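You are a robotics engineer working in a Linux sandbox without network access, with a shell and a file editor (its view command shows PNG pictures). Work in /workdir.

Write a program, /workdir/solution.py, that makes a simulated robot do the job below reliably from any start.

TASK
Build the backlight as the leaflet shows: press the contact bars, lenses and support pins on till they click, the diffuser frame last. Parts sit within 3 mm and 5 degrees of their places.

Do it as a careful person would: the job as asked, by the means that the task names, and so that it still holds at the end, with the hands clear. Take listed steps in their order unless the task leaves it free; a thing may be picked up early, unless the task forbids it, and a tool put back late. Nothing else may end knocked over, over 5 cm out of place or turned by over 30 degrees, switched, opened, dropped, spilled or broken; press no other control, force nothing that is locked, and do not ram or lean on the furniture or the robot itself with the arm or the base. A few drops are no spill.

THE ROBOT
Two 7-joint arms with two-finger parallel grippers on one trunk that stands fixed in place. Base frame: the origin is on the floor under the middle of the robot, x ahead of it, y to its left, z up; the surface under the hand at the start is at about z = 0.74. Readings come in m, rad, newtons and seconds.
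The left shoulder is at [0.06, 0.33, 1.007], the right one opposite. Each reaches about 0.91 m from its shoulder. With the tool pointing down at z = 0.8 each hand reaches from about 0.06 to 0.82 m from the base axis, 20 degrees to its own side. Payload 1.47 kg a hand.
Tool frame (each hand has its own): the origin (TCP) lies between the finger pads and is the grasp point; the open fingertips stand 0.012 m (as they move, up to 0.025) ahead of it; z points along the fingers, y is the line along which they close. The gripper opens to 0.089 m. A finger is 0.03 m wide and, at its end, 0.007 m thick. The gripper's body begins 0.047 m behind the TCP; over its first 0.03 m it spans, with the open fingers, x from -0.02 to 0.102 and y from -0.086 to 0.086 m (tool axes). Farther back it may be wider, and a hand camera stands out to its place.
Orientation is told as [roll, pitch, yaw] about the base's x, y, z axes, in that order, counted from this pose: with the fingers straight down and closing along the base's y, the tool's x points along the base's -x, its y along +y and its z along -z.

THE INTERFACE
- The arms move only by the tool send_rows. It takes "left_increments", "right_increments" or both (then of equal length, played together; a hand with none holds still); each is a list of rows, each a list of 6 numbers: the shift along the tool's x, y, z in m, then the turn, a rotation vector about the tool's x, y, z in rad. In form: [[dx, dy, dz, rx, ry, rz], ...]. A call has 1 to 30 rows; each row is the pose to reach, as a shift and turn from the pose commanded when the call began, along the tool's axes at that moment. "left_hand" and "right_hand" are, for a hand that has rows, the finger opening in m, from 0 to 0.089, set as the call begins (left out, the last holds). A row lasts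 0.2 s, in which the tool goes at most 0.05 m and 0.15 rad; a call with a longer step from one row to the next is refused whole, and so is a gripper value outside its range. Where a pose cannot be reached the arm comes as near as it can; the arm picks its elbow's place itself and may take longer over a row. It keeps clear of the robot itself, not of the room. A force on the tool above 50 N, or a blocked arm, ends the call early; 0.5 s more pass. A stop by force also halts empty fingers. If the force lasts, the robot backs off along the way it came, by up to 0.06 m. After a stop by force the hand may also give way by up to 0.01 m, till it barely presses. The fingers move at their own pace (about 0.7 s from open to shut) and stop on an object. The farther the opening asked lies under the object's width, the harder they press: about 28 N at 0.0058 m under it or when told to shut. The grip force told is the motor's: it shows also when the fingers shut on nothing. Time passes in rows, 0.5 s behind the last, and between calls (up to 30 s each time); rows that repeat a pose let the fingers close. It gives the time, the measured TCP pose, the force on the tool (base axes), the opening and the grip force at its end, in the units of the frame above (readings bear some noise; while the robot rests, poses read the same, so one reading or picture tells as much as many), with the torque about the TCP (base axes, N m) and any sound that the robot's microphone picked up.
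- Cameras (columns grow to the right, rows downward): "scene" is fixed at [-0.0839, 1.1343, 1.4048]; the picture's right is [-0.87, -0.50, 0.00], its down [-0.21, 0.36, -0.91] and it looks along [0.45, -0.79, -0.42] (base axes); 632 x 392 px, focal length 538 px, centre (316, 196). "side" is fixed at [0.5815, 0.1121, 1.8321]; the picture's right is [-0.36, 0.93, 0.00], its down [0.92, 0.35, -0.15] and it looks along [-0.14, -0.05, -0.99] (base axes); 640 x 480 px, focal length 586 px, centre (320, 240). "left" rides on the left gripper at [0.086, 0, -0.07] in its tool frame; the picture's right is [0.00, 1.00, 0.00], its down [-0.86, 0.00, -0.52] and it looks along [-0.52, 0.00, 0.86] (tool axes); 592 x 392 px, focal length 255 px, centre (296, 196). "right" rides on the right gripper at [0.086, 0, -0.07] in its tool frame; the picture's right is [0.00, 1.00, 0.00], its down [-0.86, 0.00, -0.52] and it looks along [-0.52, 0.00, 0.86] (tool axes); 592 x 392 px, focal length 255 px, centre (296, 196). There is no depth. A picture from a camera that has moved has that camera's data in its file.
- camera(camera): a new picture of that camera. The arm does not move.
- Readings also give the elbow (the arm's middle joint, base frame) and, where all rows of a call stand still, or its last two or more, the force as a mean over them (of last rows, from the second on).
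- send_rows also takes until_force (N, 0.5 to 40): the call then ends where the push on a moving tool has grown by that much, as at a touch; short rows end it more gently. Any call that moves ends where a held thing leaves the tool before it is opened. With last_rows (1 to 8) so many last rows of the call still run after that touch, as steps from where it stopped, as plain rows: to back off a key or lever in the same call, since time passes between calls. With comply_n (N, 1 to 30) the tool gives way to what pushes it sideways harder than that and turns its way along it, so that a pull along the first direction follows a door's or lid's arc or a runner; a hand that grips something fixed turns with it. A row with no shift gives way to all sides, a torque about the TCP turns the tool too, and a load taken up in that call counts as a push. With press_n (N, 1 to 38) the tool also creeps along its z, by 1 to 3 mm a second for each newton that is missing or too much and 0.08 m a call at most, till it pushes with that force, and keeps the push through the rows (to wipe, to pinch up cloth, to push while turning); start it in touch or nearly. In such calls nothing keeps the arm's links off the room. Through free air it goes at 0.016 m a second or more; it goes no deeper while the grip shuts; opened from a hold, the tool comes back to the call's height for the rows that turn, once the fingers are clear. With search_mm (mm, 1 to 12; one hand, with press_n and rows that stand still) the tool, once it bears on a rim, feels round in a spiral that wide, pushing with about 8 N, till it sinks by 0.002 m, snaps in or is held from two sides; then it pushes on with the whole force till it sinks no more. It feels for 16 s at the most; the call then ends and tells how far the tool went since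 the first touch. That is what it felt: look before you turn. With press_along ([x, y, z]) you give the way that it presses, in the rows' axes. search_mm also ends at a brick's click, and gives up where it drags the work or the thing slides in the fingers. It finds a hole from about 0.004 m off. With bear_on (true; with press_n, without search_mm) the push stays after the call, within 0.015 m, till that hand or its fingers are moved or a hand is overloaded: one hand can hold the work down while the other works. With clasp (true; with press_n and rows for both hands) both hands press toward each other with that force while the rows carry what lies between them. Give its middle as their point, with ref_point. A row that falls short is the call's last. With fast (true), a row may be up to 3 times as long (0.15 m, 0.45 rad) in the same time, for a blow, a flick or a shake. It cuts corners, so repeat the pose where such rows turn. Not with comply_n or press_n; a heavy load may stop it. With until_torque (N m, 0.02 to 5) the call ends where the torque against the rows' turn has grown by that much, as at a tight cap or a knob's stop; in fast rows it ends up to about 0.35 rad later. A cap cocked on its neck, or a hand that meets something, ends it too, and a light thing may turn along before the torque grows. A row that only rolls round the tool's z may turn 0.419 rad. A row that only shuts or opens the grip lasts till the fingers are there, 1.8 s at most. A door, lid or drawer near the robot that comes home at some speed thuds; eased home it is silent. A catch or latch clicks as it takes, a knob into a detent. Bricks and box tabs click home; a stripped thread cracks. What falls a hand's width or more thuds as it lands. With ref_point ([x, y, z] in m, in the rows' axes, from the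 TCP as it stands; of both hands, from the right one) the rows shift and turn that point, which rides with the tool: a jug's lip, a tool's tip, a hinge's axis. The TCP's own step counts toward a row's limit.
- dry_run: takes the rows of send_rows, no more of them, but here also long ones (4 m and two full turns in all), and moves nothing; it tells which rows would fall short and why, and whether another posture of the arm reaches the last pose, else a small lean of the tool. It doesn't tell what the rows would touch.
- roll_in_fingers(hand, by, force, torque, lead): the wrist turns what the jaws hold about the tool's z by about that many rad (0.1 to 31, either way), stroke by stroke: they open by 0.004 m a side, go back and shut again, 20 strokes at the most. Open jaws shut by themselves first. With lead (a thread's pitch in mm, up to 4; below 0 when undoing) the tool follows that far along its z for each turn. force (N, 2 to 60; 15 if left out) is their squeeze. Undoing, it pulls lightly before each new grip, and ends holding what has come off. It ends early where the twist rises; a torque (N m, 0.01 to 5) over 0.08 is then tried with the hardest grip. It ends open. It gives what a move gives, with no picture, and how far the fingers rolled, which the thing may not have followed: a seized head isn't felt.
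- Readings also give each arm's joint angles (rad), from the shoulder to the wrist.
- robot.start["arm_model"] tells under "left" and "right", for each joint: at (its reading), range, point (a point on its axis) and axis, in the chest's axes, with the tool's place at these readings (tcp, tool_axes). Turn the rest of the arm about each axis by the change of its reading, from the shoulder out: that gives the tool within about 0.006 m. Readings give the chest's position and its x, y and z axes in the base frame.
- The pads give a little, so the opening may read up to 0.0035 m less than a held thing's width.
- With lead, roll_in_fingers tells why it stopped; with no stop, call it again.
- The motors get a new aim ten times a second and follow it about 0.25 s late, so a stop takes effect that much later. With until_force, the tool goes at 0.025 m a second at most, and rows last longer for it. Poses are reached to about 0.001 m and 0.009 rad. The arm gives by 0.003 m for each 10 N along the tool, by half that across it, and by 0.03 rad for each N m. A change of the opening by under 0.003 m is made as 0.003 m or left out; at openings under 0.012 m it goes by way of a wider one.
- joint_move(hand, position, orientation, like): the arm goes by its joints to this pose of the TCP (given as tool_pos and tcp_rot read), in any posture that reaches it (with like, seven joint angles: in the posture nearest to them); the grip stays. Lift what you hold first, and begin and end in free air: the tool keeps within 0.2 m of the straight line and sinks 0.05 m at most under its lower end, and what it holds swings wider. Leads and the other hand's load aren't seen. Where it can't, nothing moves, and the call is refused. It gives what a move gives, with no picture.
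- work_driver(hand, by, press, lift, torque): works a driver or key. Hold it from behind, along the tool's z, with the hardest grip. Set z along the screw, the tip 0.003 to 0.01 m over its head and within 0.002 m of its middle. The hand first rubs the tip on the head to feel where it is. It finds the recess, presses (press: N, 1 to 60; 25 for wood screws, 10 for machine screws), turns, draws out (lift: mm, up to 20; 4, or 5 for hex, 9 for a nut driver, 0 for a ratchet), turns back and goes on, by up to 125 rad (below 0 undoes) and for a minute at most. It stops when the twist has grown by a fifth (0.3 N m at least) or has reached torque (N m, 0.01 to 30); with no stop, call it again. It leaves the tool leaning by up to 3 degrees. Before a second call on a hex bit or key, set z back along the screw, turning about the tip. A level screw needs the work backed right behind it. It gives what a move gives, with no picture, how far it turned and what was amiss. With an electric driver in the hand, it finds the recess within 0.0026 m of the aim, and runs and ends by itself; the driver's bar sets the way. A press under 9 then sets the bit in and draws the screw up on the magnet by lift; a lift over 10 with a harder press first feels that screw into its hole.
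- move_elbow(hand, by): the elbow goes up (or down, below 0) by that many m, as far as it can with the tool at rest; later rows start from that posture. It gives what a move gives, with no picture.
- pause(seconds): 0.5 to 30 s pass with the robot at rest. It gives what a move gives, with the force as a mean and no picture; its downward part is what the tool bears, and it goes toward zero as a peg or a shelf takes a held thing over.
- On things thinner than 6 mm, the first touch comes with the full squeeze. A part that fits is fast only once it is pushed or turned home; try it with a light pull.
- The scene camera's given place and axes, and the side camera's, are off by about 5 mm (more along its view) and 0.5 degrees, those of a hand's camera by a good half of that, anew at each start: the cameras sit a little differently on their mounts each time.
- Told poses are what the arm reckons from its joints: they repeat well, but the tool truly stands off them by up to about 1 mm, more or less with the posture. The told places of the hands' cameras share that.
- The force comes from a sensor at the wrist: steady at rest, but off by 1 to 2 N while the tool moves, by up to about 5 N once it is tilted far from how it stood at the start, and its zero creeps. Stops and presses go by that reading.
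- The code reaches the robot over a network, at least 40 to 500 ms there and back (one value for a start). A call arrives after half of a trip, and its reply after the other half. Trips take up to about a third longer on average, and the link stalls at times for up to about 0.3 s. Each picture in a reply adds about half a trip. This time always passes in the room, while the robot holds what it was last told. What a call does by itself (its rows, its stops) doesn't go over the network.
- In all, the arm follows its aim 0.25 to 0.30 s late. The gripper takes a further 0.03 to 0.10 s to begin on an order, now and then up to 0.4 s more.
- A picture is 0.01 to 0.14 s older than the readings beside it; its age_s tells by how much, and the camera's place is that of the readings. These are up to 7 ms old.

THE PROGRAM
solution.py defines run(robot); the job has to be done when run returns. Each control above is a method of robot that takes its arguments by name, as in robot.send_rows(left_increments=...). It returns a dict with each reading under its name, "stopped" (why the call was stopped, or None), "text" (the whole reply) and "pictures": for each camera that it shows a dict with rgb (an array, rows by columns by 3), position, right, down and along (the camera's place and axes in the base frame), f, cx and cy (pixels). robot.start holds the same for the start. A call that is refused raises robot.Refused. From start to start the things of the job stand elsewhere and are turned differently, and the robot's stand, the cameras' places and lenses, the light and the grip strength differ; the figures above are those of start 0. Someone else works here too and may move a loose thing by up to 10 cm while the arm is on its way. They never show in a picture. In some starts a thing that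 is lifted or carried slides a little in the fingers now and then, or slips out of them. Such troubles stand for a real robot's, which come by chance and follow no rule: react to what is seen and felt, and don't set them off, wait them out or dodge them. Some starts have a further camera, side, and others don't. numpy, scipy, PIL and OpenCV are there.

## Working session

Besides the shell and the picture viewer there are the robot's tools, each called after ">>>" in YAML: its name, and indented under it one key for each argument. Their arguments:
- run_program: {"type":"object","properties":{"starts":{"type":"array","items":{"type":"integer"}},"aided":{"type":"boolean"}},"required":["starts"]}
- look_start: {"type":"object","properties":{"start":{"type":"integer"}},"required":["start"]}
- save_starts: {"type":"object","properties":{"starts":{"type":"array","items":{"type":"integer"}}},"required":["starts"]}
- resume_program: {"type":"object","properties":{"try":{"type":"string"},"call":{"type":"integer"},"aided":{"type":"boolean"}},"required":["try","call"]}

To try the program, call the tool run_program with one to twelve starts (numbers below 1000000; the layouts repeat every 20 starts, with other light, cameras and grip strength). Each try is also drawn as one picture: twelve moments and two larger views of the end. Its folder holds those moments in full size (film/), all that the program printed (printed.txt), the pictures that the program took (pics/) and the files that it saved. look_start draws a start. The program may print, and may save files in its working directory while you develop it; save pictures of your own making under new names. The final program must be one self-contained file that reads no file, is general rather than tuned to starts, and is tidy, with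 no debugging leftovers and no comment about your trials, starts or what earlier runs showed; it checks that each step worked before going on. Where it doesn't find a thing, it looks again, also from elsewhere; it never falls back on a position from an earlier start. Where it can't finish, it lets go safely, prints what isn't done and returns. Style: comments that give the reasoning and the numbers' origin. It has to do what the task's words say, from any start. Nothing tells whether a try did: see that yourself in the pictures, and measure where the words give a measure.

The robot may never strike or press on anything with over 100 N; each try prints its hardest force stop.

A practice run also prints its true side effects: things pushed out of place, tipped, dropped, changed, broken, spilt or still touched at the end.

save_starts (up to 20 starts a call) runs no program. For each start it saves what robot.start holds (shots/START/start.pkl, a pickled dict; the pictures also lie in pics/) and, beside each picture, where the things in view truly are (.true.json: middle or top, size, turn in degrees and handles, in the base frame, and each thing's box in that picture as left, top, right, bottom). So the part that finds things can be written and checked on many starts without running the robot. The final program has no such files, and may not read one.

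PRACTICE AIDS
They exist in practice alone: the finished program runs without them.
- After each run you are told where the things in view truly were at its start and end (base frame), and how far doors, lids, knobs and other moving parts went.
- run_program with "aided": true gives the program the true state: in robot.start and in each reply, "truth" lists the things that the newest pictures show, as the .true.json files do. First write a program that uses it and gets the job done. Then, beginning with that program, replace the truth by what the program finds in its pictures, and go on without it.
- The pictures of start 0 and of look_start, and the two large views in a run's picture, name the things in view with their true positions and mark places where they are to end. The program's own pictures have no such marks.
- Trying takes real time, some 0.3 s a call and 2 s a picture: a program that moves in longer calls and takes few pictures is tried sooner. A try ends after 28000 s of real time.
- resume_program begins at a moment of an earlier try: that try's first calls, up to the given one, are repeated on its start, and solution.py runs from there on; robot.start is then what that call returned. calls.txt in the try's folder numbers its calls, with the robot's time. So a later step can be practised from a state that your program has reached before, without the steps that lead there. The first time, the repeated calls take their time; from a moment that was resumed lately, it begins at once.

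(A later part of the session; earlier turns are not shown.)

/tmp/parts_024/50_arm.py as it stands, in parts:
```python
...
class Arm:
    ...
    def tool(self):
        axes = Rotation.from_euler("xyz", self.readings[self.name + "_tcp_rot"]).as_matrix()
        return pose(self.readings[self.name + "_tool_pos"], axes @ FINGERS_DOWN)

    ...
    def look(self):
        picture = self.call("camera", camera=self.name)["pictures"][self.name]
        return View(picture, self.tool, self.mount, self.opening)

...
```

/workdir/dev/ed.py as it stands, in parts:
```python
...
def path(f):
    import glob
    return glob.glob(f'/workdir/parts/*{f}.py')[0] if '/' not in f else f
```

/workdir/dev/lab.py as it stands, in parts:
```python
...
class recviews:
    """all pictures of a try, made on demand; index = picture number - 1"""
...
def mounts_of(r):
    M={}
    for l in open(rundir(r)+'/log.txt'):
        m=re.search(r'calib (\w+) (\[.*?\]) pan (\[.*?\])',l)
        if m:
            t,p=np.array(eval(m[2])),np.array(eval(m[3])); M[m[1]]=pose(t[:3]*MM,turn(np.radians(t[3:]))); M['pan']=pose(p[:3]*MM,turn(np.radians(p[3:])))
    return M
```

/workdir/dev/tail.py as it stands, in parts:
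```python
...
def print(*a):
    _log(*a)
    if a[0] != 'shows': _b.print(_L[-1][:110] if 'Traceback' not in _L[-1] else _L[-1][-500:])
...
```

```bash
cd /workdir; awk -F'[][ ]' '$2>=470 && $2<=765' runs/024_start117/log.txt | grep -v "lower from\|refit\|dry_run" | cut -c1-230 | head -70; cat dev/calls.py
```

```text
[472 p70 821s]     send_rows  touch [314.8, -186.9, 774.8] [0.0, -0.5, 1.0]
[475 p70 825s]   picked [-0.5, -0.0, 26.5, 127.5, -127.0, 0.0] w 0.018
[477 p71 827s]   held s0.59 [-4.5, -0.1, 31.2, -127.5, 127.0, -0.0]  TRUE lens err[0.3, 4.4, -5.1] t0 y113.0 pan [471.7, -95.4, 749.3, 0.0, 0.0, 0.2]
[479 p71 832s]     send_rows  touch [439.1, -147.8, 790.6] [0.4, -0.7, 0.8]
[482 p71 848s]     send_rows {'press_n': 12, 'search_mm': 4} the right tool went since the first touch: [-0.0082, -0.0052, -0.0014] | stopped in row 10 (right hand): it sank and bears again, or is held from two sides; the commande
[493 p72 864s]   shows True
[493 p72 864s] SEATED lens [439.0, -143.5, 765.8] t0 h0.2  TRUE lens err[26.0, 11.5, 2.8] t132 y74.0
[501 p74 874s] confirm pin [403.2, -309.4, 754.5] t0 h0.0 -> pin [403.0, -309.4, 754.5] t0 h0.0 s0.69  TRUE pin err[0.0, 0.6, -0.3] t0 y-90.0
[505 p74 884s]   plan right seat [0, 0] open23 grip [403.0, -309.0, 777.0] yaw-270 lean0 release [472.0, -71.0, 786.0] yaw-270 lean0
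[508 p75 888s]     send_rows  touch [403.7, -309.4, 775.1] [0.7, -0.4, 1.1]
[511 p75 892s]   picked [0.3, -0.0, 26.4, 127.5, -127.1, 0.0] w 0.0139
[513 p76 896s]   held s0.58 [-3.6, 0.0, 31.2, -127.5, 127.1, 0.0]  TRUE pin err[-0.5, 3.8, -4.3] t0 y-90.0 pan [471.7, -95.1, 749.6, 0.0, 0.0, 0.2]
[515 p76 901s]     send_rows  touch [472.3, -74.7, 792.0] [0.1, -0.5, 0.6]
[518 p76 922s]     send_rows {'press_n': 12, 'search_mm': 4} the right tool went since the first touch: [-0.0006, -0.0068, -0.003] [469.3, -83.8, 784.3] [5.1, -0.4, 8.8]
[521 p76 929s]     send_rows {'press_n': 1} heard: pop [466.8, -87.9, 784.9] [2.9, -0.1, 1.5]
[524 p77 932s]   held s0.28 [-4.8, -0.1, 31.1, -127.5, 127.1, 0.0]  TRUE pin err[0.3, 8.4, -5.7] t43 y-78.0 pan [471.7, -92.9, 749.3, 0.0, 0.0, 0.3]
[532 p77 961s]     send_rows {'press_n': 12, 'search_mm': 4} the right tool went since the first touch: [0.0003, 0.0019, -0.0004] [471.5, -68.6, 784.2] [-9.4, -7.7, 14.6]
[538 p78 971s]   held s0.31 [-1.7, 0.0, 33.7, -127.5, 127.1, -0.0]  TRUE pin err[-0.4, 3.1, -11.5] t10 y-76.0 pan [471.7, -93.6, 749.5, 0.0, 0.0, 0.3]
[547 p78 988s]     send_rows {'press_n': 12, 'search_mm': 4} the right tool went since the first touch: [-0.0002, 0.001, 0.0] | stops so far: 1, the hardest at 50 N | stopped in row 10 (right hand): the force on the tool passed it
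[548 p78 991s]     send_rows {'press_n': 28} stops so far: 1, the hardest at 50 N [467.6, -75.1, 784.0] [-1.0, -1.8, 26.1]
[549 p78 993s]     send_rows {'press_n': 1} stops so far: 1, the hardest at 50 N [466.8, -76.9, 784.5] [2.6, -1.0, 3.4]
[550 p78 995s]     send_rows  stops so far: 1, the hardest at 50 N [464.7, -77.1, 789.2] [1.0, -1.4, 2.6]
[551 p78 996s]     send_rows  stops so far: 1, the hardest at 50 N [464.3, -76.9, 802.7] [0.1, -0.7, 0.2]
[551 p78 996s] Setback: the support pin doesn't go home.
[552 p78 998s]     send_rows  stops so far: 1, the hardest at 50 N [464.9, -76.9, 823.2] [0.2, -0.8, 0.2]
[553 p78 1000s]     send_rows  stops so far: 1, the hardest at 50 N [401.2, -310.1, 795.9] [0.3, -0.7, 0.2]
[554 p78 1005s]     send_rows  stops so far: 1, the hardest at 50 N | stopped in row 18 (right hand): the force on the tool changed by as much as was asked; the commanded pose now lies on the row's line, as far along as the tool g
[555 p78 1006s]     send_rows  stops so far: 1, the hardest at 50 N [401.2, -309.8, 775.4] [0.3, -0.8, 0.6]
[556 p78 1008s]     send_rows  stops so far: 1, the hardest at 50 N [401.4, -309.4, 809.1] [0.1, -0.9, 0.1]
[557 p78 1009s]     send_rows  stops so far: 1, the hardest at 50 N [401.6, -309.5, 859.3] [0.3, -0.5, 0.4]
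[558 p78 1011s]     joint_move  stops so far: 1, the hardest at 50 N [337.8, -310.3, 859.6] [0.0, -1.1, 0.3]
[559 p78 1012s]     send_rows  stops so far: 1, the hardest at 50 N [337.5, -310.0, 810.6] [-0.2, -0.9, 0.5]
[561 p79 1014s]     send_rows  stops so far: 1, the hardest at 50 N [337.2, -309.9, 859.3] [-0.2, -1.1, 0.3]
[562 p79 1017s]     joint_move  stops so far: 1, the hardest at 50 N [320.1, -333.1, 859.6] [0.2, -0.6, 0.4]
[563 p79 1019s]     send_rows  stops so far: 1, the hardest at 50 N [320.0, -333.2, 815.6] [0.3, -1.0, 0.6]
[564 p80 1019s] confirm pin [328.5, -332.9, 756.9] t90 h-120.3 -> pin [328.3, -332.9, 757.0] t90 h-119.6 s0.79  TRUE pin err[0.2, 0.4, 0.0] t90 y-29.0
[565 p80 1026s]     send_rows  stops so far: 1, the hardest at 50 N [319.4, -332.9, 859.3] [0.2, -0.9, 0.5]
[566 p80 1029s]     joint_move  stops so far: 1, the hardest at 50 N [323.3, -342.5, 860.0] [0.1, -1.0, 0.6]
[567 p80 1031s]     send_rows  stops so far: 1, the hardest at 50 N [323.3, -342.6, 816.9] [0.1, -0.8, 0.6]
[568 p80 1031s]   plan right stand [-11, 0] open23 grip [323.0, -343.0, 777.0] yaw60 lean0 release [312.0, -113.0, 776.0] yaw-270 lean60
[570 p81 1032s]     send_rows  stops so far: 1, the hardest at 50 N [322.7, -342.5, 801.8] [0.1, -0.9, 0.5]
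[571 p81 1035s]     send_rows  stops so far: 1, the hardest at 50 N | stopped in row 12 (right hand): the force on the tool changed by as much as was asked; the commanded pose now lies on the row's line, as far along as the tool g
[572 p81 1036s]     send_rows  stops so far: 1, the hardest at 50 N [323.2, -342.5, 776.9] [0.1, -1.1, -0.1]
[573 p81 1038s]     send_rows  stops so far: 1, the hardest at 50 N [323.2, -342.4, 776.9] [0.0, -1.2, 0.1]
[574 p81 1039s]     send_rows  stops so far: 1, the hardest at 50 N [322.6, -342.2, 816.9] [0.0, -0.7, 0.3]
[574 p81 1039s]   picked [-15.5, 0.0, 19.2, 127.3, -0.0, 127.3] w 0.0136
[575 p81 1043s]     send_rows  stops so far: 1, the hardest at 50 N [312.0, -113.2, 796.2] [-0.2, -2.0, 0.4]
[576 p81 1044s]     send_rows  stops so far: 1, the hardest at 50 N [311.6, -113.4, 787.4] [0.0, -1.7, 0.5]
[577 p81 1046s]     send_rows  stops so far: 1, the hardest at 50 N | stopped in row 9 (right hand): the force on the tool changed by as much as was asked; the commanded pose now lies on the row's line, as far along as the tool go
[578 p81 1048s]     send_rows  stops so far: 1, the hardest at 50 N [311.3, -113.7, 775.9] [-0.4, -1.8, 0.7]
[579 p81 1049s]     send_rows  stops so far: 1, the hardest at 50 N [311.1, -94.3, 799.1] [-0.3, -1.9, 0.3]
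[580 p81 1051s]     send_rows  stops so far: 1, the hardest at 50 N [311.2, -94.8, 859.5] [-0.4, -1.7, 0.6]
[581 p81 1052s]     joint_move  stops so far: 1, the hardest at 50 N [311.5, -116.5, 859.4] [0.0, -0.9, 0.5]
[582 p81 1054s]     send_rows  stops so far: 1, the hardest at 50 N [311.8, -116.6, 814.9] [-0.1, -0.8, 0.4]
[584 p82 1056s]     send_rows  stops so far: 1, the hardest at 50 N [311.6, -116.5, 859.8] [0.0, -0.4, 0.3]
[585 p82 1058s]     joint_move  stops so far: 1, the hardest at 50 N [303.3, -124.7, 859.6] [-0.1, -0.9, 0.3]
[586 p82 1060s]     send_rows  stops so far: 1, the hardest at 50 N [302.8, -124.9, 815.5] [0.3, -0.8, 0.6]
[587 p83 1060s] confirm pin [311.4, -124.9, 756.8] t30 h-89.8 -> pin [312.3, -120.4, 754.8] t0 h0.0 s0.76  TRUE pin err[0.3, 0.6, 0.0] t0 y75.0
[588 p83 1065s]     send_rows  stops so far: 1, the hardest at 50 N [302.8, -125.8, 860.0] [0.0, -0.8, 0.9]
[589 p83 1067s]     joint_move  stops so far: 1, the hardest at 50 N [312.4, -120.3, 859.5] [-0.1, -1.1, 0.5]
[590 p83 1069s]     send_rows  stops so far: 1, the hardest at 50 N [313.0, -121.0, 817.1] [0.1, -0.9, 0.6]
[591 p83 1069s]   plan right seat [0, 0] open23 grip [312.0, -120.0, 777.0] yaw-255 lean0 release [472.0, -70.0, 786.0] yaw-269 lean0
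[593 p84 1070s]     send_rows  stops so far: 1, the hardest at 50 N [312.3, -121.0, 802.3] [0.0, -0.9, 0.5]
[594 p84 1073s]     send_rows  stops so far: 1, the hardest at 50 N | stopped in row 12 (right hand): the force on the tool changed by as much as was asked; the commanded pose now lies on the row's line, as far along as the tool g
[595 p84 1074s]     send_rows  stops so far: 1, the hardest at 50 N [312.8, -120.8, 777.1] [-0.1, -0.9, 0.6]
[596 p84 1076s]     send_rows  stops so far: 1, the hardest at 50 N [312.8, -120.8, 777.1] [-0.2, -0.9, 0.6]
[597 p84 1078s]     send_rows  stops so far: 1, the hardest at 50 N [312.7, -120.8, 817.6] [-0.1, -0.7, 0.2]
[597 p84 1078s]   picked [-0.3, 0.0, 26.4, 143.1, -109.2, 0.0] w 0.0136
[598 p84 1080s]     send_rows  stops so far: 1, the hardest at 50 N [471.3, -70.1, 806.0] [0.2, -0.5, 0.5]
[599 p85 1080s]   held s0.58 [-0.4, -0.3, 26.7, -143.1, 109.2, -0.0]  TRUE pin err[-0.4, 0.3, 0.1] t0 y60.0 pan [471.7, -93.8, 749.6, 0.0, 0.0, 0.3]
exec(open('/workdir/dev/lab.py').read())
L=loadrec(sys.argv[1]); a,b=int(sys.argv[2]),int(sys.argv[3]); n=0; ref=0
for name,args,rep in L[1:]:
    if not isinstance(rep,str): n+=1; ref=0
    else: ref+=1
    if a<=n<=b and (ref<3 or ref%10==0):
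        h='left' if 'left_increments' in args or args.get('hand')=='left' or args.get('camera')=='left' else 'right'
        A={k:(len(v) if k.endswith('increments') else np.round(v,3).tolist() if isinstance(v,(list,float)) else v) for k,v in args.items()}
        print(n,name,A,'->',rep if isinstance(rep,str) else [np.round(rep.get(h+k,0),3).tolist() for k in ('_tool_pos','_tcp_rot','_joint angles','_force','_grip_width')]+[rep['stopped']])
```

```bash
cd /workdir; cat dev/held.py; cat dev/lab.py; ls dev runs | tr '\n' ' '
```

```text
import re,sys,glob,numpy as np
for f in sorted(sum((glob.glob(f'/workdir/runs/{a}*/log.txt') for a in sys.argv[1:]),[])):
    pk=None
    for l in open(f):
        m=re.search(r'picked (\[.*?\])',l)
        if m: pk=np.array(eval(m[1]))
        m=re.search(r'held s([\d.]+) (\[.*?\])\s+TRUE (\w+) err(\[.*?\]) t(\d+)',l)
        if m and pk is not None:
            d=np.array(eval(m[2]))[:3]-pk[:3]; e=np.array(eval(m[4]))
            if np.abs(d).max()>1.5 or np.abs(e).max()>1.6 or float(m[1])<.5 or int(m[5])>1: print(f.split('/')[-2],l.split(']')[0],m[3],'s',m[1],'moved',d.round(1),'err',e,'tilt',m[5])
import glob,pickle,sys,time,json,os
exec(''.join(open(f).read() for f in sorted(glob.glob('/workdir/parts/*.py'))))
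np.set_printoptions(precision=2,suppress=True,linewidth=160)
R0=np.diag([-1.,1,-1])
def told(P): return pose(P['position'],turn(rotation_vector(np.column_stack([P['right'],P['down'],P['along']]))))
def load(f): return pickle.load(open(f,'rb'))
def oldview(f,mount=np.eye(4),h='right'):
    P=load(f); s=P['state']; tool=pose(s[h+'_tool_pos'],Rotation.from_euler('xyz',s[h+'_tcp_rot']).as_matrix()@R0)
    v=View(P,tool,inverse(tool)@told(P)@mount,s[h+'_grip_width']); v.truth=P.get('truth'); v.name=f[-12:-4]; return v
def from_truth(t):
    sh={'led strip':STRIP,'contact bar':BAR,'led lens':LENS,'support pin':PIN,'diffuser frame':FRAME,'backlight pan':PAN}.get(t['name'])
    if sh is None: return None
    hz={STRIP:2,BAR:5.5,LENS:4.5,PIN:8.75,FRAME:11,PAN:14}[sh]*MM; a=np.radians(t['yaw'])
    R=turn([0,0,a+(0 if sh is BAR or sh.round else np.pi/2)])
    if t['tilt'] and sh.round: R=R@turn([0,np.radians(t['tilt']),0])
    return Thing(sh,pose(np.array(t['centre'])-hz*R[:,2],R))
def overlay(v,things,cover=(),sc=2,crop=None,boxes=(),shaded=False,gamma=.7):
    im=cv2.resize(v.rgb,None,fx=sc,fy=sc,interpolation=cv2.INTER_CUBIC); im=(np.clip(im/255,0,1)**gamma*255).astype('uint8')[:,:,::-1].copy()
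    S=lambda p:tuple(np.round(((p+.5)*sc-.5)*16).astype(int))
    for t in things:
        p,n,l=v.edges(t,cover,shaded)
        if not len(p): continue
        o,c=v.match(p,n,l,2)
        for q,oo,cc in zip(v.project(p),o,c): cv2.circle(im,S(q),12,(0,255,0) if abs(oo)<.7 and cc>.4 else (0,0,255),-1,cv2.LINE_AA,4)
    for F,B in boxes:
        for b in B:
            c=carry(F,corners_of(b))
            for i in range(8):
                for j in(1,2,4):
                    if not i&j:
                        L=np.linspace(c[i],c[i|j],20); L=L[v.local(L)[:,2]>.02]
                        if len(L)>1: cv2.line(im,S(v.project(L[0])),S(v.project(L[-1])),(255,0,255),1,cv2.LINE_AA,4)
    if crop is not None:
        (u,w),r=v.project(np.array(crop[0])),crop[1]; im=cv2.getRectSubPix(im,(2*r*sc,2*r*sc),(float(u*sc),float(w*sc)))
    cv2.putText(im,getattr(v,'name',''),(3,12),0,.45,(0,255,255),1)
    return im
def save(ims,n,f='/workdir/pics/m.png'):
    h=max(i.shape[0] for i in ims); w=max(i.shape[1] for i in ims)
    W=np.zeros((h*((len(ims)+n-1)//n),w*n,3),np.uint8)
    for k,i in enumerate(ims): W[k//n*h:k//n*h+i.shape[0],k%n*w:k%n*w+i.shape[1]]=i
    cv2.imwrite(f,W)
def tw(F): return np.r_[F[:3,3]*1000,np.degrees(Rotation.from_matrix(F[:3,:3]).as_rotvec())]
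def rundir(r): return sorted(glob.glob(f'/workdir/runs/{r}*'))[0] if not os.path.isdir(r) else r
import zlib
def picfiles(r): return sorted((f for f in glob.glob(rundir(r)+'/pics/*.png') if not os.path.basename(f).startswith('000_')),key=lambda f:int(os.path.basename(f).split('_')[0]))
def loadrec(r): return pickle.loads(zlib.decompress(open(rundir(r)+'/rec.pkl','rb').read()))
def decode(rep,r):
    rep=dict(rep); rep['pictures']={c:dict(p,rgb=cv2.imread(picfiles(r)[p['rgb']])[:,:,::-1].copy()) for c,p in rep['pictures'].items()}; return rep
def jsonviews(r):
    out=[]
    for f in picfiles(r):
        P=json.load(open(f[:-3]+'json')); P['rgb']=cv2.imread(f)[:,:,::-1].copy(); v=View(P,told(P)@inverse(CAMERA),CAMERA,.088); v.name=f'p{len(out)+1}'; out.append(v)
    return out
class recviews:
    """all pictures of a try, made on demand; index = picture number - 1"""
    def __init__(s,r,mounts={}):
        R={}; s.items=[]; s.r=r; s.mounts=mounts; s.files=picfiles(r)
        for name,args,rep in loadrec(r):
            if isinstance(rep,str): continue
            R.update(rep)
            if name=='camera':
                h=args['camera']; s.items.append((h,pose(R[h+'_tool_pos'],Rotation.from_euler('xyz',R[h+'_tcp_rot']).as_matrix()@R0),R[h+'_grip_width'],rep))
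    def __len__(s): return len(s.items)
    def __getitem__(s,k):
        if isinstance(k,slice): return [s[i] for i in range(len(s))[k]]
        h,tool,w,rep=s.items[k]; P=rep['pictures'][h]; P=dict(P,rgb=cv2.imread(s.files[P['rgb']])[:,:,::-1].copy())
        v=View(P,tool,(inverse(tool)@told(P) if os.path.basename(rundir(s.r))<'015' else CAMERA)@s.mounts.get(h,np.eye(4)),w)
        v.truth=rep.get('truth'); v.h=h; v.w=w; v.name=f'p{k+1}'; return v
class End(BaseException): pass
class Replay:
    replay=True
    class Refused(Exception): pass
    def __init__(s,r,stop=10**9): s.log=loadrec(r); s.start=dict(s.log[0][2],pictures={h:json.load(open(f'{rundir(r)}/pics/000_{h}.json')) for h in ('left','right')}); s.k=1; s.r=r; s.stop=stop
    def __getattr__(s,name):
        def call(**a):
            if s.k>=len(s.log) or s.k>s.stop: raise End('end')
            n,args,rep=s.log[s.k]
            if n!=name: raise End(f'diverged at {s.k}: {name} vs {n}')
            s.k+=1
            if isinstance(rep,str): raise s.Refused(rep)
            return decode(rep,s.r)
        return call
def replay(r,stop=10**9,patch=None):
    """runs the try's own solution.py on its recorded replies; gives its namespace, with the job as J"""
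    N={'__name__':'x'}; exec(open(rundir(r)+'/solution.py').read(),N); N['_wrap'](N['Job'],'__init__',lambda _,j,*a:N.update(J=j))
    if patch: patch(N)
    try: N['run'](Replay(r,stop))
    except End as e: print(e)
    return N
def mounts_of(r):
    M={}
    for l in open(rundir(r)+'/log.txt'):
        m=re.search(r'calib (\w+) (\[.*?\]) pan (\[.*?\])',l)
        if m:
            t,p=np.array(eval(m[2])),np.array(eval(m[3])); M[m[1]]=pose(t[:3]*MM,turn(np.radians(t[3:]))); M['pan']=pose(p[:3]*MM,turn(np.radians(p[3:])))
    return M
dev: base.py build.sh cal1.py cal3.npy calls.py crops.py d1.py d2.py d3.py drop.py ed.py held.py lab.py lg.sh meas.py mont.py mount.py mount26.npy mount29.npy mount3.npy mount32.npy mount37.npy off.py pan26.npy pan29.npy pan32.npy pan37.npy resume.py show.py stats.py t1.py t10.py t11.py t12.py t13.py t14.py t15.py t16.py t2.py t20.py t21.py t22.py t23.py t24.py t25.py t26.py t3.py t30.py t31.py t32.py t33.py t34.py t35.py t36.py t4.py t5.py t6.py t7.py t8.py t9.py tail.py v1.py x1.py x2.py x3.py x4.py zoom.py  runs: 002_start3 003_start3 004_start3 005_start3 006_start26 006_start29 006_start32 006_start37 007_start3 008_start29 009_start29 010_start29 011_start23 011_start30 012_start29 013_start29 014_start21 014_start23 014_start30 015_start41 015_start45 015_start46 015_start49 015_start52 015_start55 015_start57 015_start59 016_start41 016_start43 016_start50 017_start61 017_start66 018_start61 019_start60 019_start62 019_start64 019_start69 019_start72 019_start86 020_start103 020_start105 020_start109 020_start112 020_start114 020_start115 020_start117 020_start119 021_start121 021_start122 021_start127 021_start130 022_start141 022_start146 023_start142 024_start105 024_start115 024_start117 024_start119 024_start124 024_start126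 024_start128 024_start138 
```

```bash
cd /workdir; cat > dev/t40.py <<'E'
exec(open('/workdir/dev/lab.py').read())
D=[]
for r in sorted(glob.glob('/workdir/runs/0[12]*')):
    n=os.path.basename(r)
    if n<'016' or not os.path.exists(r+'/rec.pkl'): continue
    M=mounts_of(r); V=recviews(r,M); pk=None
    for l in open(r+'/log.txt'):
        m=re.search(r'picked (\[.*?\])',l)
        if m: pk=np.array(eval(m[1])); first=True
        m=re.search(r' p(\d+) .*held s([\d.]+) (\[.*?\])\s+TRUE (\w+) err(\[.*?\]) t(\d+)',l)
        if m and pk is not None:
            k=int(m[1])-1; h,tool,w,rep=V.items[k]
            est=np.array(eval(m[3])); e=np.array(eval(m[5]))@tool[:3,:3]
            D.append(dict(run=n,k=k,kind=m[4],pk=pk,est=est,true=est[:3]-e,s=float(m[2]),tilt=int(m[6]),first=first)); first=False
pickle.dump(D,open('/tmp/held.pkl','wb'))
for kind in ('lens','pin','bar','strip','frame'):
    A=[d for d in D if d['kind']==kind and d['first']]
    T=np.array([d['true']-d['pk'][:3] for d in A]); E=np.array([d['est'][:3]-d['true'] for d in A])
    print(kind,len(A),'true-picked median',np.median(T,0),'MAD',1.48*np.median(abs(T-np.median(T,0)),0),'est-true',np.median(E,0),1.48*np.median(abs(E-np.median(E,0)),0))
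    for d,t,e in zip(A,T,E):
        if abs(t).max()>2 or abs(e).max()>2: print('   ',d['run'],d['k'],'true slide',t.round(1),'err',e.round(1),d['s'],d['tilt'])
E
python dev/t40.py
```

```text
lens 138 true-picked median [ 0.04 -0.07  0.1 ] MAD [0.54 0.48 0.59] est-true [-0.26  0.08 -0.1 ] [0.62 0.45 0.59]
    016_start43 32 true slide [-2.2  0.4  0.9] err [ 1.4 -0.4 -1. ] 0.72 0
    020_start117 35 true slide [ 1.1 -0.2 -0.3] err [-2.3  0.2  0.1] 0.7 0
    024_start117 33 true slide [-0.9  0.7  0.5] err [-1.8 -0.6  2.2] 0.55 1
    024_start117 51 true slide [-0.3 -0.2 -0.5] err [-2.2  0.3  3.1] 0.55 0
    024_start117 55 true slide [ 1.  -0.3  0.3] err [-2.8  0.3  2.2] 0.77 0
    024_start117 70 true slide [ 0.4  0.2 -0.4] err [-4.4 -0.3  5.1] 0.59 0
    024_start124 39 true slide [-0.8 -0.9 -0.4] err [-1.6  0.9  2.8] 0.69 0
pin 38 true-picked median [-0.02  0.2   0.15] MAD [0.49 0.44 0.67] est-true [-0.25 -0.29 -0.  ] [0.74 0.38 0.72]
    024_start105 66 true slide [-0.   0.4 -6.1] err [ 2.  -0.4  6.2] 0.41 0
    024_start117 75 true slide [-0.1 -0.5  0.5] err [-3.8  0.5  4.3] 0.58 0
bar 50 true-picked median [ 0.3   0.05 -0.2 ] MAD [0.45 0.52 0.91] est-true [-0.8 -0.   0.6] [0.52 0.52 0.6 ]
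    016_start41 38 true slide [ 0.6  0.4 -2.7] err [-0.1 -0.4  2.8] 0.61 0
    024_start119 26 true slide [0.4 0.6 3. ] err [ 0.6 -0.6 -1.7] 0.66 0
strip 55 true-picked median [-0.3  0.   0.6] MAD [0.44 0.44 0.45] est-true [ 0.3 -0.  -0.5] [0.44 0.44 0.44]
    021_start130 26 true slide [ 0.7 14.1 24.4] err [ -0.8 -14.2 -24.8] 0.54 161
    024_start126 12 true slide [-1.   0.6  2.9] err [ 1.5 -0.6 -1.9] 0.79 0
    024_start138 17 true slide [-0.6 -0.5  2.6] err [ 0.7  0.5 -1.7] 0.75 0
frame 21 true-picked median [0.2  0.21 0.1 ] MAD [0.59 0.59 0.44] est-true [-0.  -0.3 -0. ] [1.04 0.6  0.43]
    020_start112 104 true slide [-2.   0.7  8.5] err [ 2.  -0.7 -8.6] 0.28 3
    024_start117 111 true slide [-1.4 -0.1  0.4] err [2.4 0.1 0.4] 0.9 0
    024_start138 72 true slide [-1.7  0.7  1.7] err [ 2.4 -0.8 -0.9] 0.96 0
```

```bash
cd /workdir; cat > dev/t41.py <<'E'
import re,glob,collections,numpy as np
C=collections.Counter()
for f in sorted(glob.glob('/workdir/runs/0[12]*/log.txt')):
    n=f.split('/')[-2]
    if n<'016': continue
    seq=None
    for l in open(f):
        m=re.search(r'held s[\d.]+ .*TRUE (\w+) err(\[.*?\])',l)
        if m:
            if seq is None: seq=[m[1]]; errs=[]
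            seq.append('look'); errs.append(eval(m[2]))
        if seq is None: continue
        m=re.search(r"send_rows \{'press_n': (\d+)",l)
        if m and m[1]!='1': seq.append(m[1])
        if 'snap' in l: seq.append('SNAP')
        if 'pop' in l: seq.append('POP')
        if 'SEATED' in l or 'Setback' in l:
            k=' '.join(seq+['fail']*('Setback' in l)); C[k]+=1
            if not re.fullmatch(r'\w+ look( 2[15] SNAP)?',k): print(n,l.split(']')[0],k,errs[0])
            seq=None
print([(k,v) for k,v in C.most_common(8)])
E
python dev/t41.py
```

```text
016_start41 [57 p14 119s strip look look [-0.3, 0.5, 0.7]
016_start41 [126 p26 232s bar look 20 SNAP [-0.3, 0.1, -0.6]
016_start41 [187 p40 354s bar look 20 SNAP [-0.1, 0.4, -2.8]
016_start41 [226 p47 428s lens look 20 SNAP [0.1, -0.0, 1.0]
016_start41 [298 p62 561s lens look 20 SNAP [0.2, 0.1, 0.1]
016_start41 [335 p69 631s lens look 20 SNAP [0.1, 0.0, 0.9]
016_start41 [368 p74 687s lens look 20 SNAP [0.1, -0.3, 0.3]
016_start41 [396 p79 739s lens look 20 SNAP [-0.2, 0.1, 0.9]
016_start41 [428 p84 795s lens look 20 SNAP [-0.2, -0.8, 0.1]
016_start41 [456 p89 849s pin look 20 SNAP [0.5, 0.8, -0.1]
016_start41 [517 p97 958s pin look 20 SNAP [0.5, 0.6, -0.7]
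016_start43 [117 p25 227s bar look 20 SNAP [-0.3, -0.9, 0.1]
016_start43 [142 p29 270s bar look 20 SNAP [-1.1, -1.6, -0.3]
016_start43 [171 p34 319s lens look 20 SNAP [1.0, -1.0, 1.0]
016_start43 [210 p41 416s lens look 20 SNAP [0.3, -1.0, 1.1]
016_start43 [242 p46 469s lens look 20 SNAP [0.6, -1.4, 1.5]
016_start43 [274 p51 526s lens look 20 SNAP [0.9, -1.0, 0.9]
016_start50 [121 p28 212s bar look 20 SNAP [0.0, -0.1, -0.4]
017_start61 [74 p16 133s frame look look look look fail [0.9, 0.1, 0.8]
017_start61 [122 p23 206s frame look look look [-0.3, -0.4, -0.1]
019_start60 [102 p21 169s bar look 20 SNAP [-1.1, -0.4, -1.1]
019_start60 [126 p25 206s bar look 20 SNAP POP SNAP [-0.3, 0.6, -1.2]
019_start60 [154 p30 248s lens look 20 SNAP [-0.8, -0.3, -0.1]
019_start60 [187 p35 302s lens look 20 SNAP [-1.3, 0.7, 0.7]
019_start60 [215 p40 346s lens look 20 SNAP [-1.2, 0.9, 0.2]
019_start60 [243 p45 389s lens look 20 SNAP [-1.1, 0.6, -0.2]
019_start60 [271 p50 432s lens look 20 SNAP [-1.0, 1.1, -0.5]
019_start60 [338 p65 544s lens look 20 SNAP [-1.7, 0.5, -0.0]
019_start60 [370 p70 591s pin look 20 SNAP [-1.1, 1.3, -0.0]
019_start60 [466 p83 742s pin look 20 SNAP [0.0, -0.3, 0.9]
019_start62 [102 p21 173s bar look 20 SNAP [-1.2, 0.2, -1.6]
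019_start62 [126 p25 211s bar look 20 SNAP [-1.7, 0.2, -1.5]
019_start62 [160 p30 265s lens look 20 SNAP [0.0, 1.5, 0.2]
019_start62 [200 p37 328s lens look 20 SNAP [0.7, 0.1, 0.8]
019_start62 [231 p42 374s lens look 20 SNAP [0.3, -0.2, 0.3]
019_start62 [260 p47 419s lens look 20 SNAP [0.5, 0.9, 0.7]
019_start62 [292 p52 469s lens look 20 SNAP [-0.3, 0.1, -0.5]
019_start62 [320 p57 514s lens look 20 SNAP [0.8, -0.0, 0.7]
019_start62 [348 p62 561s pin look 20 SNAP [-0.1, 0.3, 1.0]
019_start62 [415 p74 673s pin look 20 SNAP [0.8, 0.5, 0.6]
019_start62 [464 p82 746s frame look look look look 25 SNAP [-0.8, -0.3, -0.8]
019_start64 [102 p21 190s bar look 20 SNAP [-0.4, 0.7, -0.9]
019_start64 [126 p25 234s bar look 20 SNAP [-0.2, 0.4, -1.1]
019_start64 [157 p30 289s lens look 20 SNAP [-0.5, 0.5, -0.4]
019_start64 [190 p35 342s lens look 20 SNAP [-0.0, -0.4, -0.3]
019_start64 [222 p40 392s lens look 20 SNAP [0.2, -0.2, -0.2]
019_start64 [250 p45 439s lens look 20 SNAP [0.1, 0.3, -0.2]
019_start64 [284 p50 493s lens look 20 SNAP [0.1, -0.4, 0.6]
019_start64 [312 p55 543s lens look 20 SNAP [0.2, -0.1, 0.3]
019_start64 [344 p60 594s pin look 20 SNAP [-0.5, -0.2, 0.3]
019_start64 [428 p71 738s pin look 20 SNAP [0.7, 0.3, 0.8]
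019_start69 [106 p22 163s bar look look 20 SNAP [-1.1, -0.2, -1.0]
019_start69 [137 p26 205s bar look 20 SNAP [-0.8, 0.4, -0.5]
019_start69 [206 p36 311s lens look 20 SNAP [0.3, -0.2, 0.5]
019_start69 [234 p41 351s lens look 20 SNAP [-0.2, 0.1, -0.3]
019_start69 [282 p47 422s lens look look 20 look 28 SNAP fail [0.3, -0.2, 0.6]
019_start69 [367 p56 564s lens look look 20 look look 28 look look 28 fail [-0.5, -0.8, 0.7]
019_start69 [446 p65 708s lens look look 20 look look 28 look look 28 fail [0.7, -1.3, -0.3]
019_start69 [555 p77 891s lens look look 20 look look 28 look look 28 fail [-0.0, -0.1, 0.8]
019_start69 [642 p86 1044s lens look look 20 look look 28 look look 28 fail [0.6, -0.6, -0.2]
019_start69 [728 p95 1193s lens look look 20 look look 28 look look 28 fail [-0.1, -0.5, 0.4]
019_start69 [765 p100 1246s lens look look fail [0.6, -0.3, 0.3]
019_start69 [848 p109 1394s lens look 20 look 20 look 28 look 28 look 28 look 28 fail [-0.5, 0.0, 0.4]
019_start69 [938 p118 1548s lens look 20 look 20 look 28 look 28 look 28 look 28 fail [-0.1, -0.1, 0.2]
019_start72 [109 p22 202s bar look 20 SNAP [-1.0, 0.3, -1.5]
019_start72 [137 p26 248s bar look 20 SNAP [-1.1, 0.5, -1.2]
019_start72 [171 p31 307s lens look 20 SNAP [-0.2, 0.7, -0.2]
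019_start72 [200 p36 360s lens look 20 SNAP [-0.2, 0.3, -0.4]
019_start72 [228 p41 410s lens look 20 SNAP [-1.0, 0.7, -1.1]
019_start72 [260 p46 463s lens look 20 SNAP [-0.5, 0.1, -0.6]
019_start72 [363 p62 644s lens look 20 SNAP [-0.1, 0.2, 0.4]
019_start72 [423 p74 752s lens look 20 SNAP [0.1, -0.3, 0.6]
019_start72 [455 p79 808s pin look 20 SNAP [-0.3, 1.0, 1.3]
019_start86 [101 p21 177s bar look 20 SNAP [-0.4, -0.3, -0.4]
019_start86 [137 p28 229s bar look look look look 28 SNAP [-0.5, 0.9, -0.5]
019_start86 [169 p33 277s lens look 20 SNAP [0.2, -0.9, -0.4]
019_start86 [201 p38 322s lens look 20 SNAP [0.0, 0.1, -0.1]
019_start86 [229 p43 364s lens look 20 SNAP [-0.4, 1.2, -0.0]
019_start86 [257 p48 407s lens look 20 SNAP [-0.0, -0.3, 0.1]
019_start86 [288 p53 452s lens look 20 SNAP [-0.3, 0.4, 0.4]
019_start86 [316 p58 497s lens look 20 SNAP [-0.5, 0.0, 0.3]
019_start86 [347 p63 541s pin look 20 SNAP [-0.4, -0.8, -0.6]
019_start86 [399 p71 624s pin look 20 SNAP [0.6, -0.5, 0.7]
020_start103 [451 p79 858s frame look look 25 SNAP [0.7, -0.9, 0.2]
020_start112 [623 p105 1139s frame look fail [0.7, -2.0, 8.6]
020_start115 [108 p22 220s bar look 12 28 SNAP [-1.8, -0.0, -1.3]
020_start117 [68 p16 120s strip look look look look [-0.7, -0.5, 1.0]
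020_start117 [98 p21 162s strip look look [-0.2, 0.8, 0.1]
020_start117 [157 p29 252s bar look 12 28 SNAP [-1.4, -0.8, 0.4]
020_start119 [108 p21 173s bar look 12 28 SNAP [-1.2, 0.7, -0.6]
020_start119 [146 p26 241s bar look 12 28 SNAP [-1.1, 0.2, -0.7]
021_start130 [172 p35 338s strip look look look look look look look look look fail [14.2, 0.7, 24.8]
024_start105 [428 p69 795s pin look 12 look 12 look 12 28 fail [2.1, -0.1, -6.2]
024_start115 [140 p27 300s bar look 12 28 SNAP [-0.9, 0.0, -0.0]
024_start115 [606 p99 1128s frame look look look look look look look look look look look look look look fail [0.5, -0.8, -0.2]
024_start117 [74 p17 141s strip look look look look [0.4, -0.8, 0.8]
024_start117 [342 p56 611s lens look 12 28 SNAP [-1.7, 2.3, -2.2]
024_start117 [493 p72 864s lens look 12 [0.3, 4.4, -5.1]
024_start117 [551 p78 996s pin look 12 POP look 12 look 12 28 fail [-0.5, 3.8, -4.3]
024_start117 [718 p107 1255s frame look look look look look look look look look look look look look look fail [0.1, -1.0, -0.1]
024_start117 [759 p113 1326s frame look look 25 SNAP [-0.1, -2.4, -0.4]
024_start124 [90 p20 196s strip look look [-0.4, 0.0, -0.0]
024_start126 [76 p16 160s strip look look look look fail [0.6, -1.5, 1.9]
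024_start128 [491 p82 860s frame look look 25 SNAP [0.1, -1.6, 0.3]
024_start138 [113 p23 224s bar look 12 28 SNAP [-0.6, 0.9, -0.4]
024_start138 [476 p75 863s frame look look look fail [0.8, -2.4, 0.9]
024_start138 [536 p83 962s frame look look look look 25 SNAP [0.4, 0.0, -0.2]
[('lens look 21 SNAP', 85), ('strip look', 48), ('lens look 20 SNAP', 42), ('bar look 21 SNAP', 27), ('pin look 21 SNAP', 25), ('bar look 20 SNAP', 14), ('pin look 20 SNAP', 11), ('frame look 25 SNAP', 10)]
```

```bash
cd /workdir; f(){ awk -F'[][ ]' -v a=$2 -v b=$3 '$2>=a && $2<=b' runs/$1/log.txt | grep -v "lower from\|dry_run\|rows  stops so far\|move  stops so" | cut -c1-${4:-200}; }; f 024_start126 55 100 | head -30; echo; f 024_start105 370 412 230 | head -24
```

```text
[56 p13 134s]     send_rows  touch [656.5, -143.6, 793.9] [-0.3, -0.5, 0.7]
[58 p14 135s]   held s0.82 [0.4, -0.0, 23.6, 127.1, -127.3, -0.2]  TRUE strip err[0.3, -0.9, 1.3] t0 y-90.0 pan [623.2, -144.6, 750.3, 0.0, 0.0, -0.1]
[64 p14 144s]     send_rows  touch [656.6, -144.6, 788.6] [-0.4, -0.8, -0.2]
[66 p15 145s]   held s0.83 [0.2, -0.0, 23.9, -127.2, 127.4, -0.0]  TRUE strip err[-0.1, -0.9, 1.1] t0 y-90.0 pan [623.2, -144.2, 750.5, 0.0, 0.0, 0.0]
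[68 p15 149s]     send_rows  touch [656.5, -142.1, 794.1] [-0.1, -0.3, 0.6]
[70 p16 150s]   held s0.84 [0.1, -0.0, 24.0, -127.2, 127.3, -0.1]  TRUE strip err[-0.0, -1.0, 1.6] t0 y-90.0 pan [623.2, -144.2, 750.8, 0.0, 0.0, 0.0]
[75 p16 156s]     send_rows  stopped in row 1 (right hand): the held thing left the tool; the commanded pose is now the measured one [656.7, -145.6, 800.1] [-0.3, -0.4, 0.1]
[76 p16 160s]     send_rows  touch [656.5, -145.3, 784.6] [-0.5, -0.2, 0.5]
[76 p16 160s] Setback: the LED strip has slipped out.
[81 p17 167s] look_over True lens[623,-345] lens[651,-308] bar[479,108] pin[554,-360] strip[456,-145] pin[722,-447] lens[623,-399] frame[634,144]
[84 p18 179s] look_over True lens[678,-455]
[90 p20 193s] confirm strip [456.4, -144.6, 760.2] t0 h0.1 -> strip [456.6, -145.1, 760.4] t0 h-0.1 s0.81  TRUE strip err[0.6, -0.1, 0.4] t0 y-90.0
[93 p20 209s]   plan right seat [0, 0] open27 grip [457.0, -145.0, 781.0] yaw90 lean0 release [656.0, -144.0, 783.0] yaw-270 lean0
[94 p21 209s]   refit True strip [456.2, -145.6, 760.9] t0 h-0.1  TRUE strip err[0.2, -0.6, 0.9] t0 y-90.0
[98 p21 218s]   picked [-0.0, 0.0, 21.9, 127.3, -127.3, -0.0] w 0.0179
[100 p22 221s]   held s0.82 [-0.3, -0.0, 21.4, -127.1, 127.2, -0.3]  TRUE strip err[-0.1, -0.4, 1.3] t0 y-90.0 pan [623.0, -144.1, 750.6, 0.0, 0.0, -0.0]

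[370 p63 658s] SEATED lens [439.1, -192.4, 766.7] t0 h0.2  TRUE lens err[0.1, 0.6, -20.3] t0 y64.0
[378 p65 667s] confirm pin [402.9, -360.0, 754.7] t0 h0.0 -> pin [403.0, -360.1, 754.6] t0 h0.0 s0.82  TRUE pin err[-0.0, -0.1, -0.1] t0 y-90.0
[382 p65 678s]   plan right seat [0, 0] open23 grip [403.0, -360.0, 777.0] yaw-255 lean0 release [472.0, -120.0, 787.0] yaw-195 lean0
[383 p66 678s]   refit True pin [403.0, -360.0, 754.7] t0 h0.0  TRUE pin err[-0.0, -0.0, -0.1] t0 y-90.0
[385 p66 683s]     send_rows  touch [403.5, -360.1, 775.1] [0.0, 0.4, -0.1]
[388 p66 687s]   picked [-0.4, 0.0, 26.4, 143.0, -109.4, 0.0] w 0.0136
[391 p67 693s]   held s0.41 [1.6, 0.0, 26.5, -143.0, 109.4, -0.0]  TRUE pin err[2.1, -0.1, -6.2] t0 y-33.0 pan [472.1, -144.3, 750.3, 0.0, 0.0, 0.1]
[399 p67 722s]     send_rows {'press_n': 12, 'search_mm': 4} the right tool went since the first touch: [0.0006, 0.0023, 0.0001] [471.3, -118.0, 785.0] [0.7, 0.7, 6.0]
[405 p68 732s]   held s0.39 [1.7, 0.1, 26.6, -143.0, 109.4, -0.0]  TRUE pin err[1.7, -1.0, -6.1] t5 y-35.0 pan [472.3, -144.4, 750.3, 0.0, 0.0, 0.1]
[409 p68 738s]     send_rows  touch [470.1, -119.4, 784.7] [0.5, -0.4, 0.1]
[412 p68 760s]     send_rows {'press_n': 12, 'search_mm': 4} the right tool went since the first touch: [0.0061, -0.002, -0.0002] [475.9, -121.9, 784.7] [-2.4, 3.4, 7.4]
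```

```bash
cd /workdir; f(){ awk -F'[][ ]' -v a=$2 -v b=$3 '$2>=a && $2<=b' runs/$1/log.txt | grep -v "lower from\|dry_run\|rows  stops so far.*N \[\|move  stops so" | sed 's/stops so far: 1, the hardest at 50 N | stopped in row.*as far along as the tool g[ot]*/touch/; s/send_rows *//; s/, 127\.[0-9], -\?127\.[0-9]//' | cut -c1-${4:-200}; }; f 024_start115 505 660 170| awk 'NR<12 || NR>31'; echo; f 024_start138 440 540 170 | grep -v confirm
```

```text
[508 p83 982s] confirm frame [433.2, 243.2, 760.8] t0 h-0.1 -> frame [433.0, 242.7, 761.7] t0 h-0.1 s0.65  TRUE frame err[0.0, -0.3, 0.7] t0 y-90.0
[514 p84 994s]   plan left seat [0, 0] open17 grip [363.0, 243.0, 788.0] yaw90 lean0 release [351.0, -44.0, 807.0] yaw90 lean0
[515 p85 994s]   refit True frame [431.9, 242.4, 761.9] t0 h-0.3  TRUE frame err[-1.1, -0.6, 0.9] t0 y-90.0
[517 p85 1000s]     touch [362.1, 242.4, 785.2] [0.0, 0.4, 0.8]
[520 p85 1005s]   picked [-0.4, -70.2, 37.1, 0.0] w 0.0081
[522 p86 1008s]   held s0.90 [-0.5, -70.5, 36.7, 127.3, -126.8, 0.2]  TRUE frame err[0.5, -0.8, -0.2] t0 y-90.0 pan [421.4, -44.5, 749.3, 0.0, 0.0, -0.1]
[528 p86 1017s]     touch [350.4, -45.2, 809.8] [0.4, 0.3, -1.0]
[530 p87 1019s]   held s0.91 [-0.7, -70.8, 36.1, 127.5, -126.7, -0.4]  TRUE frame err[0.5, 0.0, -0.4] t1 y-90.0 pan [421.4, -44.5, 749.3, 0.0, 0.0, -0.1]
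[532 p87 1023s]     touch [351.0, -45.4, 813.2] [1.2, 0.6, -1.6]
[534 p88 1024s]   held s0.91 [-0.4, -71.0, 36.4, 127.3, -126.1, 0.1]  TRUE frame err[0.5, -0.2, 0.2] t0 y-90.0 pan [421.4, -44.5, 749.3, 0.0, 0.0, -0.1]
[538 p88 1031s]     touch [350.2, -43.7, 813.7] [0.2, 0.5, -1.5]
[592 p99 1098s]   held s0.78 [1.8, -71.9, 37.4, 126.5, -124.7, 1.6]  TRUE frame err[2.7, -2.6, -0.3] t1 y-89.0 pan [421.4, -44.5, 749.3, 0.0, 0.0, -0.1]
[595 p99 1104s]     touch [345.1, -45.1, 805.8] [0.1, -0.4, -0.2]
[601 p99 1116s]     touch [421.6, -44.4, 808.6] [0.2, 0.3, 0.7]
[606 p99 1128s] Setback: the diffuser frame isn't home.
[613 p101 1138s] confirm frame [421.4, -44.5, 780.3] t0 h-0.1 -> frame [414.1, -43.1, 785.2] t3 h0.0 s0.76  TRUE frame err[0.1, -0.1, 0.2] t3 y-90.0
[628 p105 1168s]   plan left seat [0, 0] open17 grip [483.0, -43.0, 815.0] yaw-270 lean0 release [492.0, -45.0, 807.0] yaw90 lean-0
[629 p106 1168s]   refit True frame [414.5, -42.8, 784.8] t3 h0.1  TRUE frame err[0.5, 0.2, -0.2] t3 y-90.0
[635 p106 1178s]     touch [482.8, -42.4, 813.0] [-0.2, 0.7, 0.6]
[638 p106 1182s]   picked [0.1, 70.2, 37.2, -127.3, 127.3, 0.0] w 0.0081
[640 p107 1184s]   held s0.80 [0.3, 70.2, 37.5, -126.9, 127.2, 0.2]  TRUE frame err[-0.8, 0.0, 0.6] t0 y-90.0 pan [421.4, -44.5, 749.3, 0.0, 0.0, -0.1]
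[642 p107 1189s]     touch [492.4, -44.1, 808.4] [-0.2, 0.9, -0.1]
[648 p107 1202s]     touch [421.6, -44.7, 805.6] [0.0, 0.4, 0.3]
[649 p107 1205s]     {'press_n': 25} heard: snap [421.2, -45.0, 804.3] [-1.1, 0.3, 23.5]
[651 p107 1208s] SEATED frame [421.4, -44.5, 780.3] t0 h-0.1  TRUE frame err[-0.6, 0.5, -19.7] t0 y-90.0
[654 p107 1214s] The backlight is built.
[654 p107 1214s] cpu {'t': 1214, 'calibrate': 8, 'take_in': 91, 'get_ready': 31, 'confirm': 13, 'choose': 4, 'refit': 0, 'lower': 0, 'pick': 1, 'fit_held': 1, 'shows_seat

[450 p71 830s]   plan left seat [0, 0] open17 grip [563.0, 343.0, 789.0] yaw90 lean0 release [552.0, 56.0, 807.0] yaw-270 lean0
[451 p72 830s]   refit True frame [631.1, 341.2, 762.4] t0 h-0.2  TRUE frame err[-1.9, -1.8, 1.4] t0 y-90.0
[456 p72 839s]   picked [-0.3, -70.2, 37.0, -0.0] w 0.0081
[458 p73 843s]   held s0.96 [0.4, -70.3, 37.8, 127.1, -126.5, 0.6]  TRUE frame err[0.8, -2.4, 0.9] t0 y-90.0 pan [622.0, 55.9, 749.1, 0.0, 0.0, 0.1]
[464 p73 850s]     touch [550.4, 55.0, 816.0] [-0.1, 0.2, -1.2]
[466 p74 852s]   held s0.95 [0.7, -70.5, 38.0, 127.1, -126.1, 0.9]  TRUE frame err[0.6, -3.1, 0.6] t0 y-90.0 pan [622.0, 55.9, 749.1, 0.0, 0.0, 0.1]
[468 p74 855s]     touch [551.0, 55.4, 815.3] [1.1, 0.2, 0.0]
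[470 p75 856s]   held s0.96 [0.9, -70.2, 39.0, 126.8, -125.2, 1.7]  TRUE frame err[0.2, -2.3, 0.5] t0 y-90.0 pan [622.0, 55.9, 749.1, 0.0, 0.0, 0.1]
[476 p75 863s]     touch [550.1, 56.8, 816.6] [-0.1, 0.5, 0.1]
[476 p75 863s] Setback: something lies on the diffuser frame's seat.
[479 p75 872s]     touch [560.5, 342.3, 788.2] [-0.2, -0.1, 0.3]
[494 p78 899s]   plan left seat [0, 0] open17 grip [561.0, 345.0, 788.0] yaw-90 lean0 release [552.0, 56.0, 807.0] yaw-90 lean0
[495 p79 899s]   refit True frame [630.6, 344.0, 760.8] t0 h-0.2  TRUE frame err[-0.4, 0.0, -0.2] t0 y-90.0
[497 p79 904s]     touch [560.5, 344.7, 785.0] [-0.5, -0.1, 1.1]
[500 p79 909s]   picked [-0.1, 70.2, 37.5, -127.3, -127.3, -0.0] w 0.0081
[502 p80 913s]   held s0.95 [-0.3, 70.3, 37.5, -127.1, -126.9, -0.1]  TRUE frame err[0.4, 0.0, -0.2] t0 y-90.0 pan [621.9, 56.2, 749.2, 0.0, 0.0, -0.0]
[507 p80 919s]     touch [551.1, 56.4, 813.5] [0.0, -0.6, -1.6]
[509 p81 921s]   held s0.97 [-0.6, 70.4, 38.0, -126.8, -126.6, -0.8]  TRUE frame err[1.0, 0.3, 0.1] t0 y-90.0 pan [621.9, 56.2, 749.2, 0.0, 0.0, -0.0]
[515 p81 928s]     touch [551.6, 56.6, 813.4] [-0.1, -0.6, -1.2]
[517 p82 930s]   held s0.96 [-1.0, 70.4, 38.4, -126.8, -126.6, -0.9]  TRUE frame err[0.1, 0.2, -0.1] t0 y-90.0 pan [621.9, 56.2, 749.2, 0.0, 0.0, -0.0]
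[519 p82 934s]     touch [551.5, 58.5, 813.9] [-0.1, 0.0, 0.0]
[521 p83 935s]   held s0.97 [-1.4, 70.5, 38.7, -126.7, -126.5, -1.1]  TRUE frame err[1.1, -0.2, -0.7] t0 y-90.0 pan [621.9, 56.2, 749.2, 0.0, 0.0, -0.0]
[527 p83 944s]     touch [550.8, 56.1, 808.4] [0.9, -0.5, -1.3]
[533 p83 956s]     touch [622.1, 55.9, 805.4] [0.3, -0.2, 1.0]
[534 p83 959s]     {'press_n': 25} heard: snap [622.3, 56.0, 804.1] [-2.6, 1.6, 24.6]
[536 p83 962s] SEATED frame [621.9, 56.2, 780.2] t0 h-0.0  TRUE frame err[0.9, -1.8, -19.8] t0 y-90.0
[539 p83 971s] The backlight is built.
```

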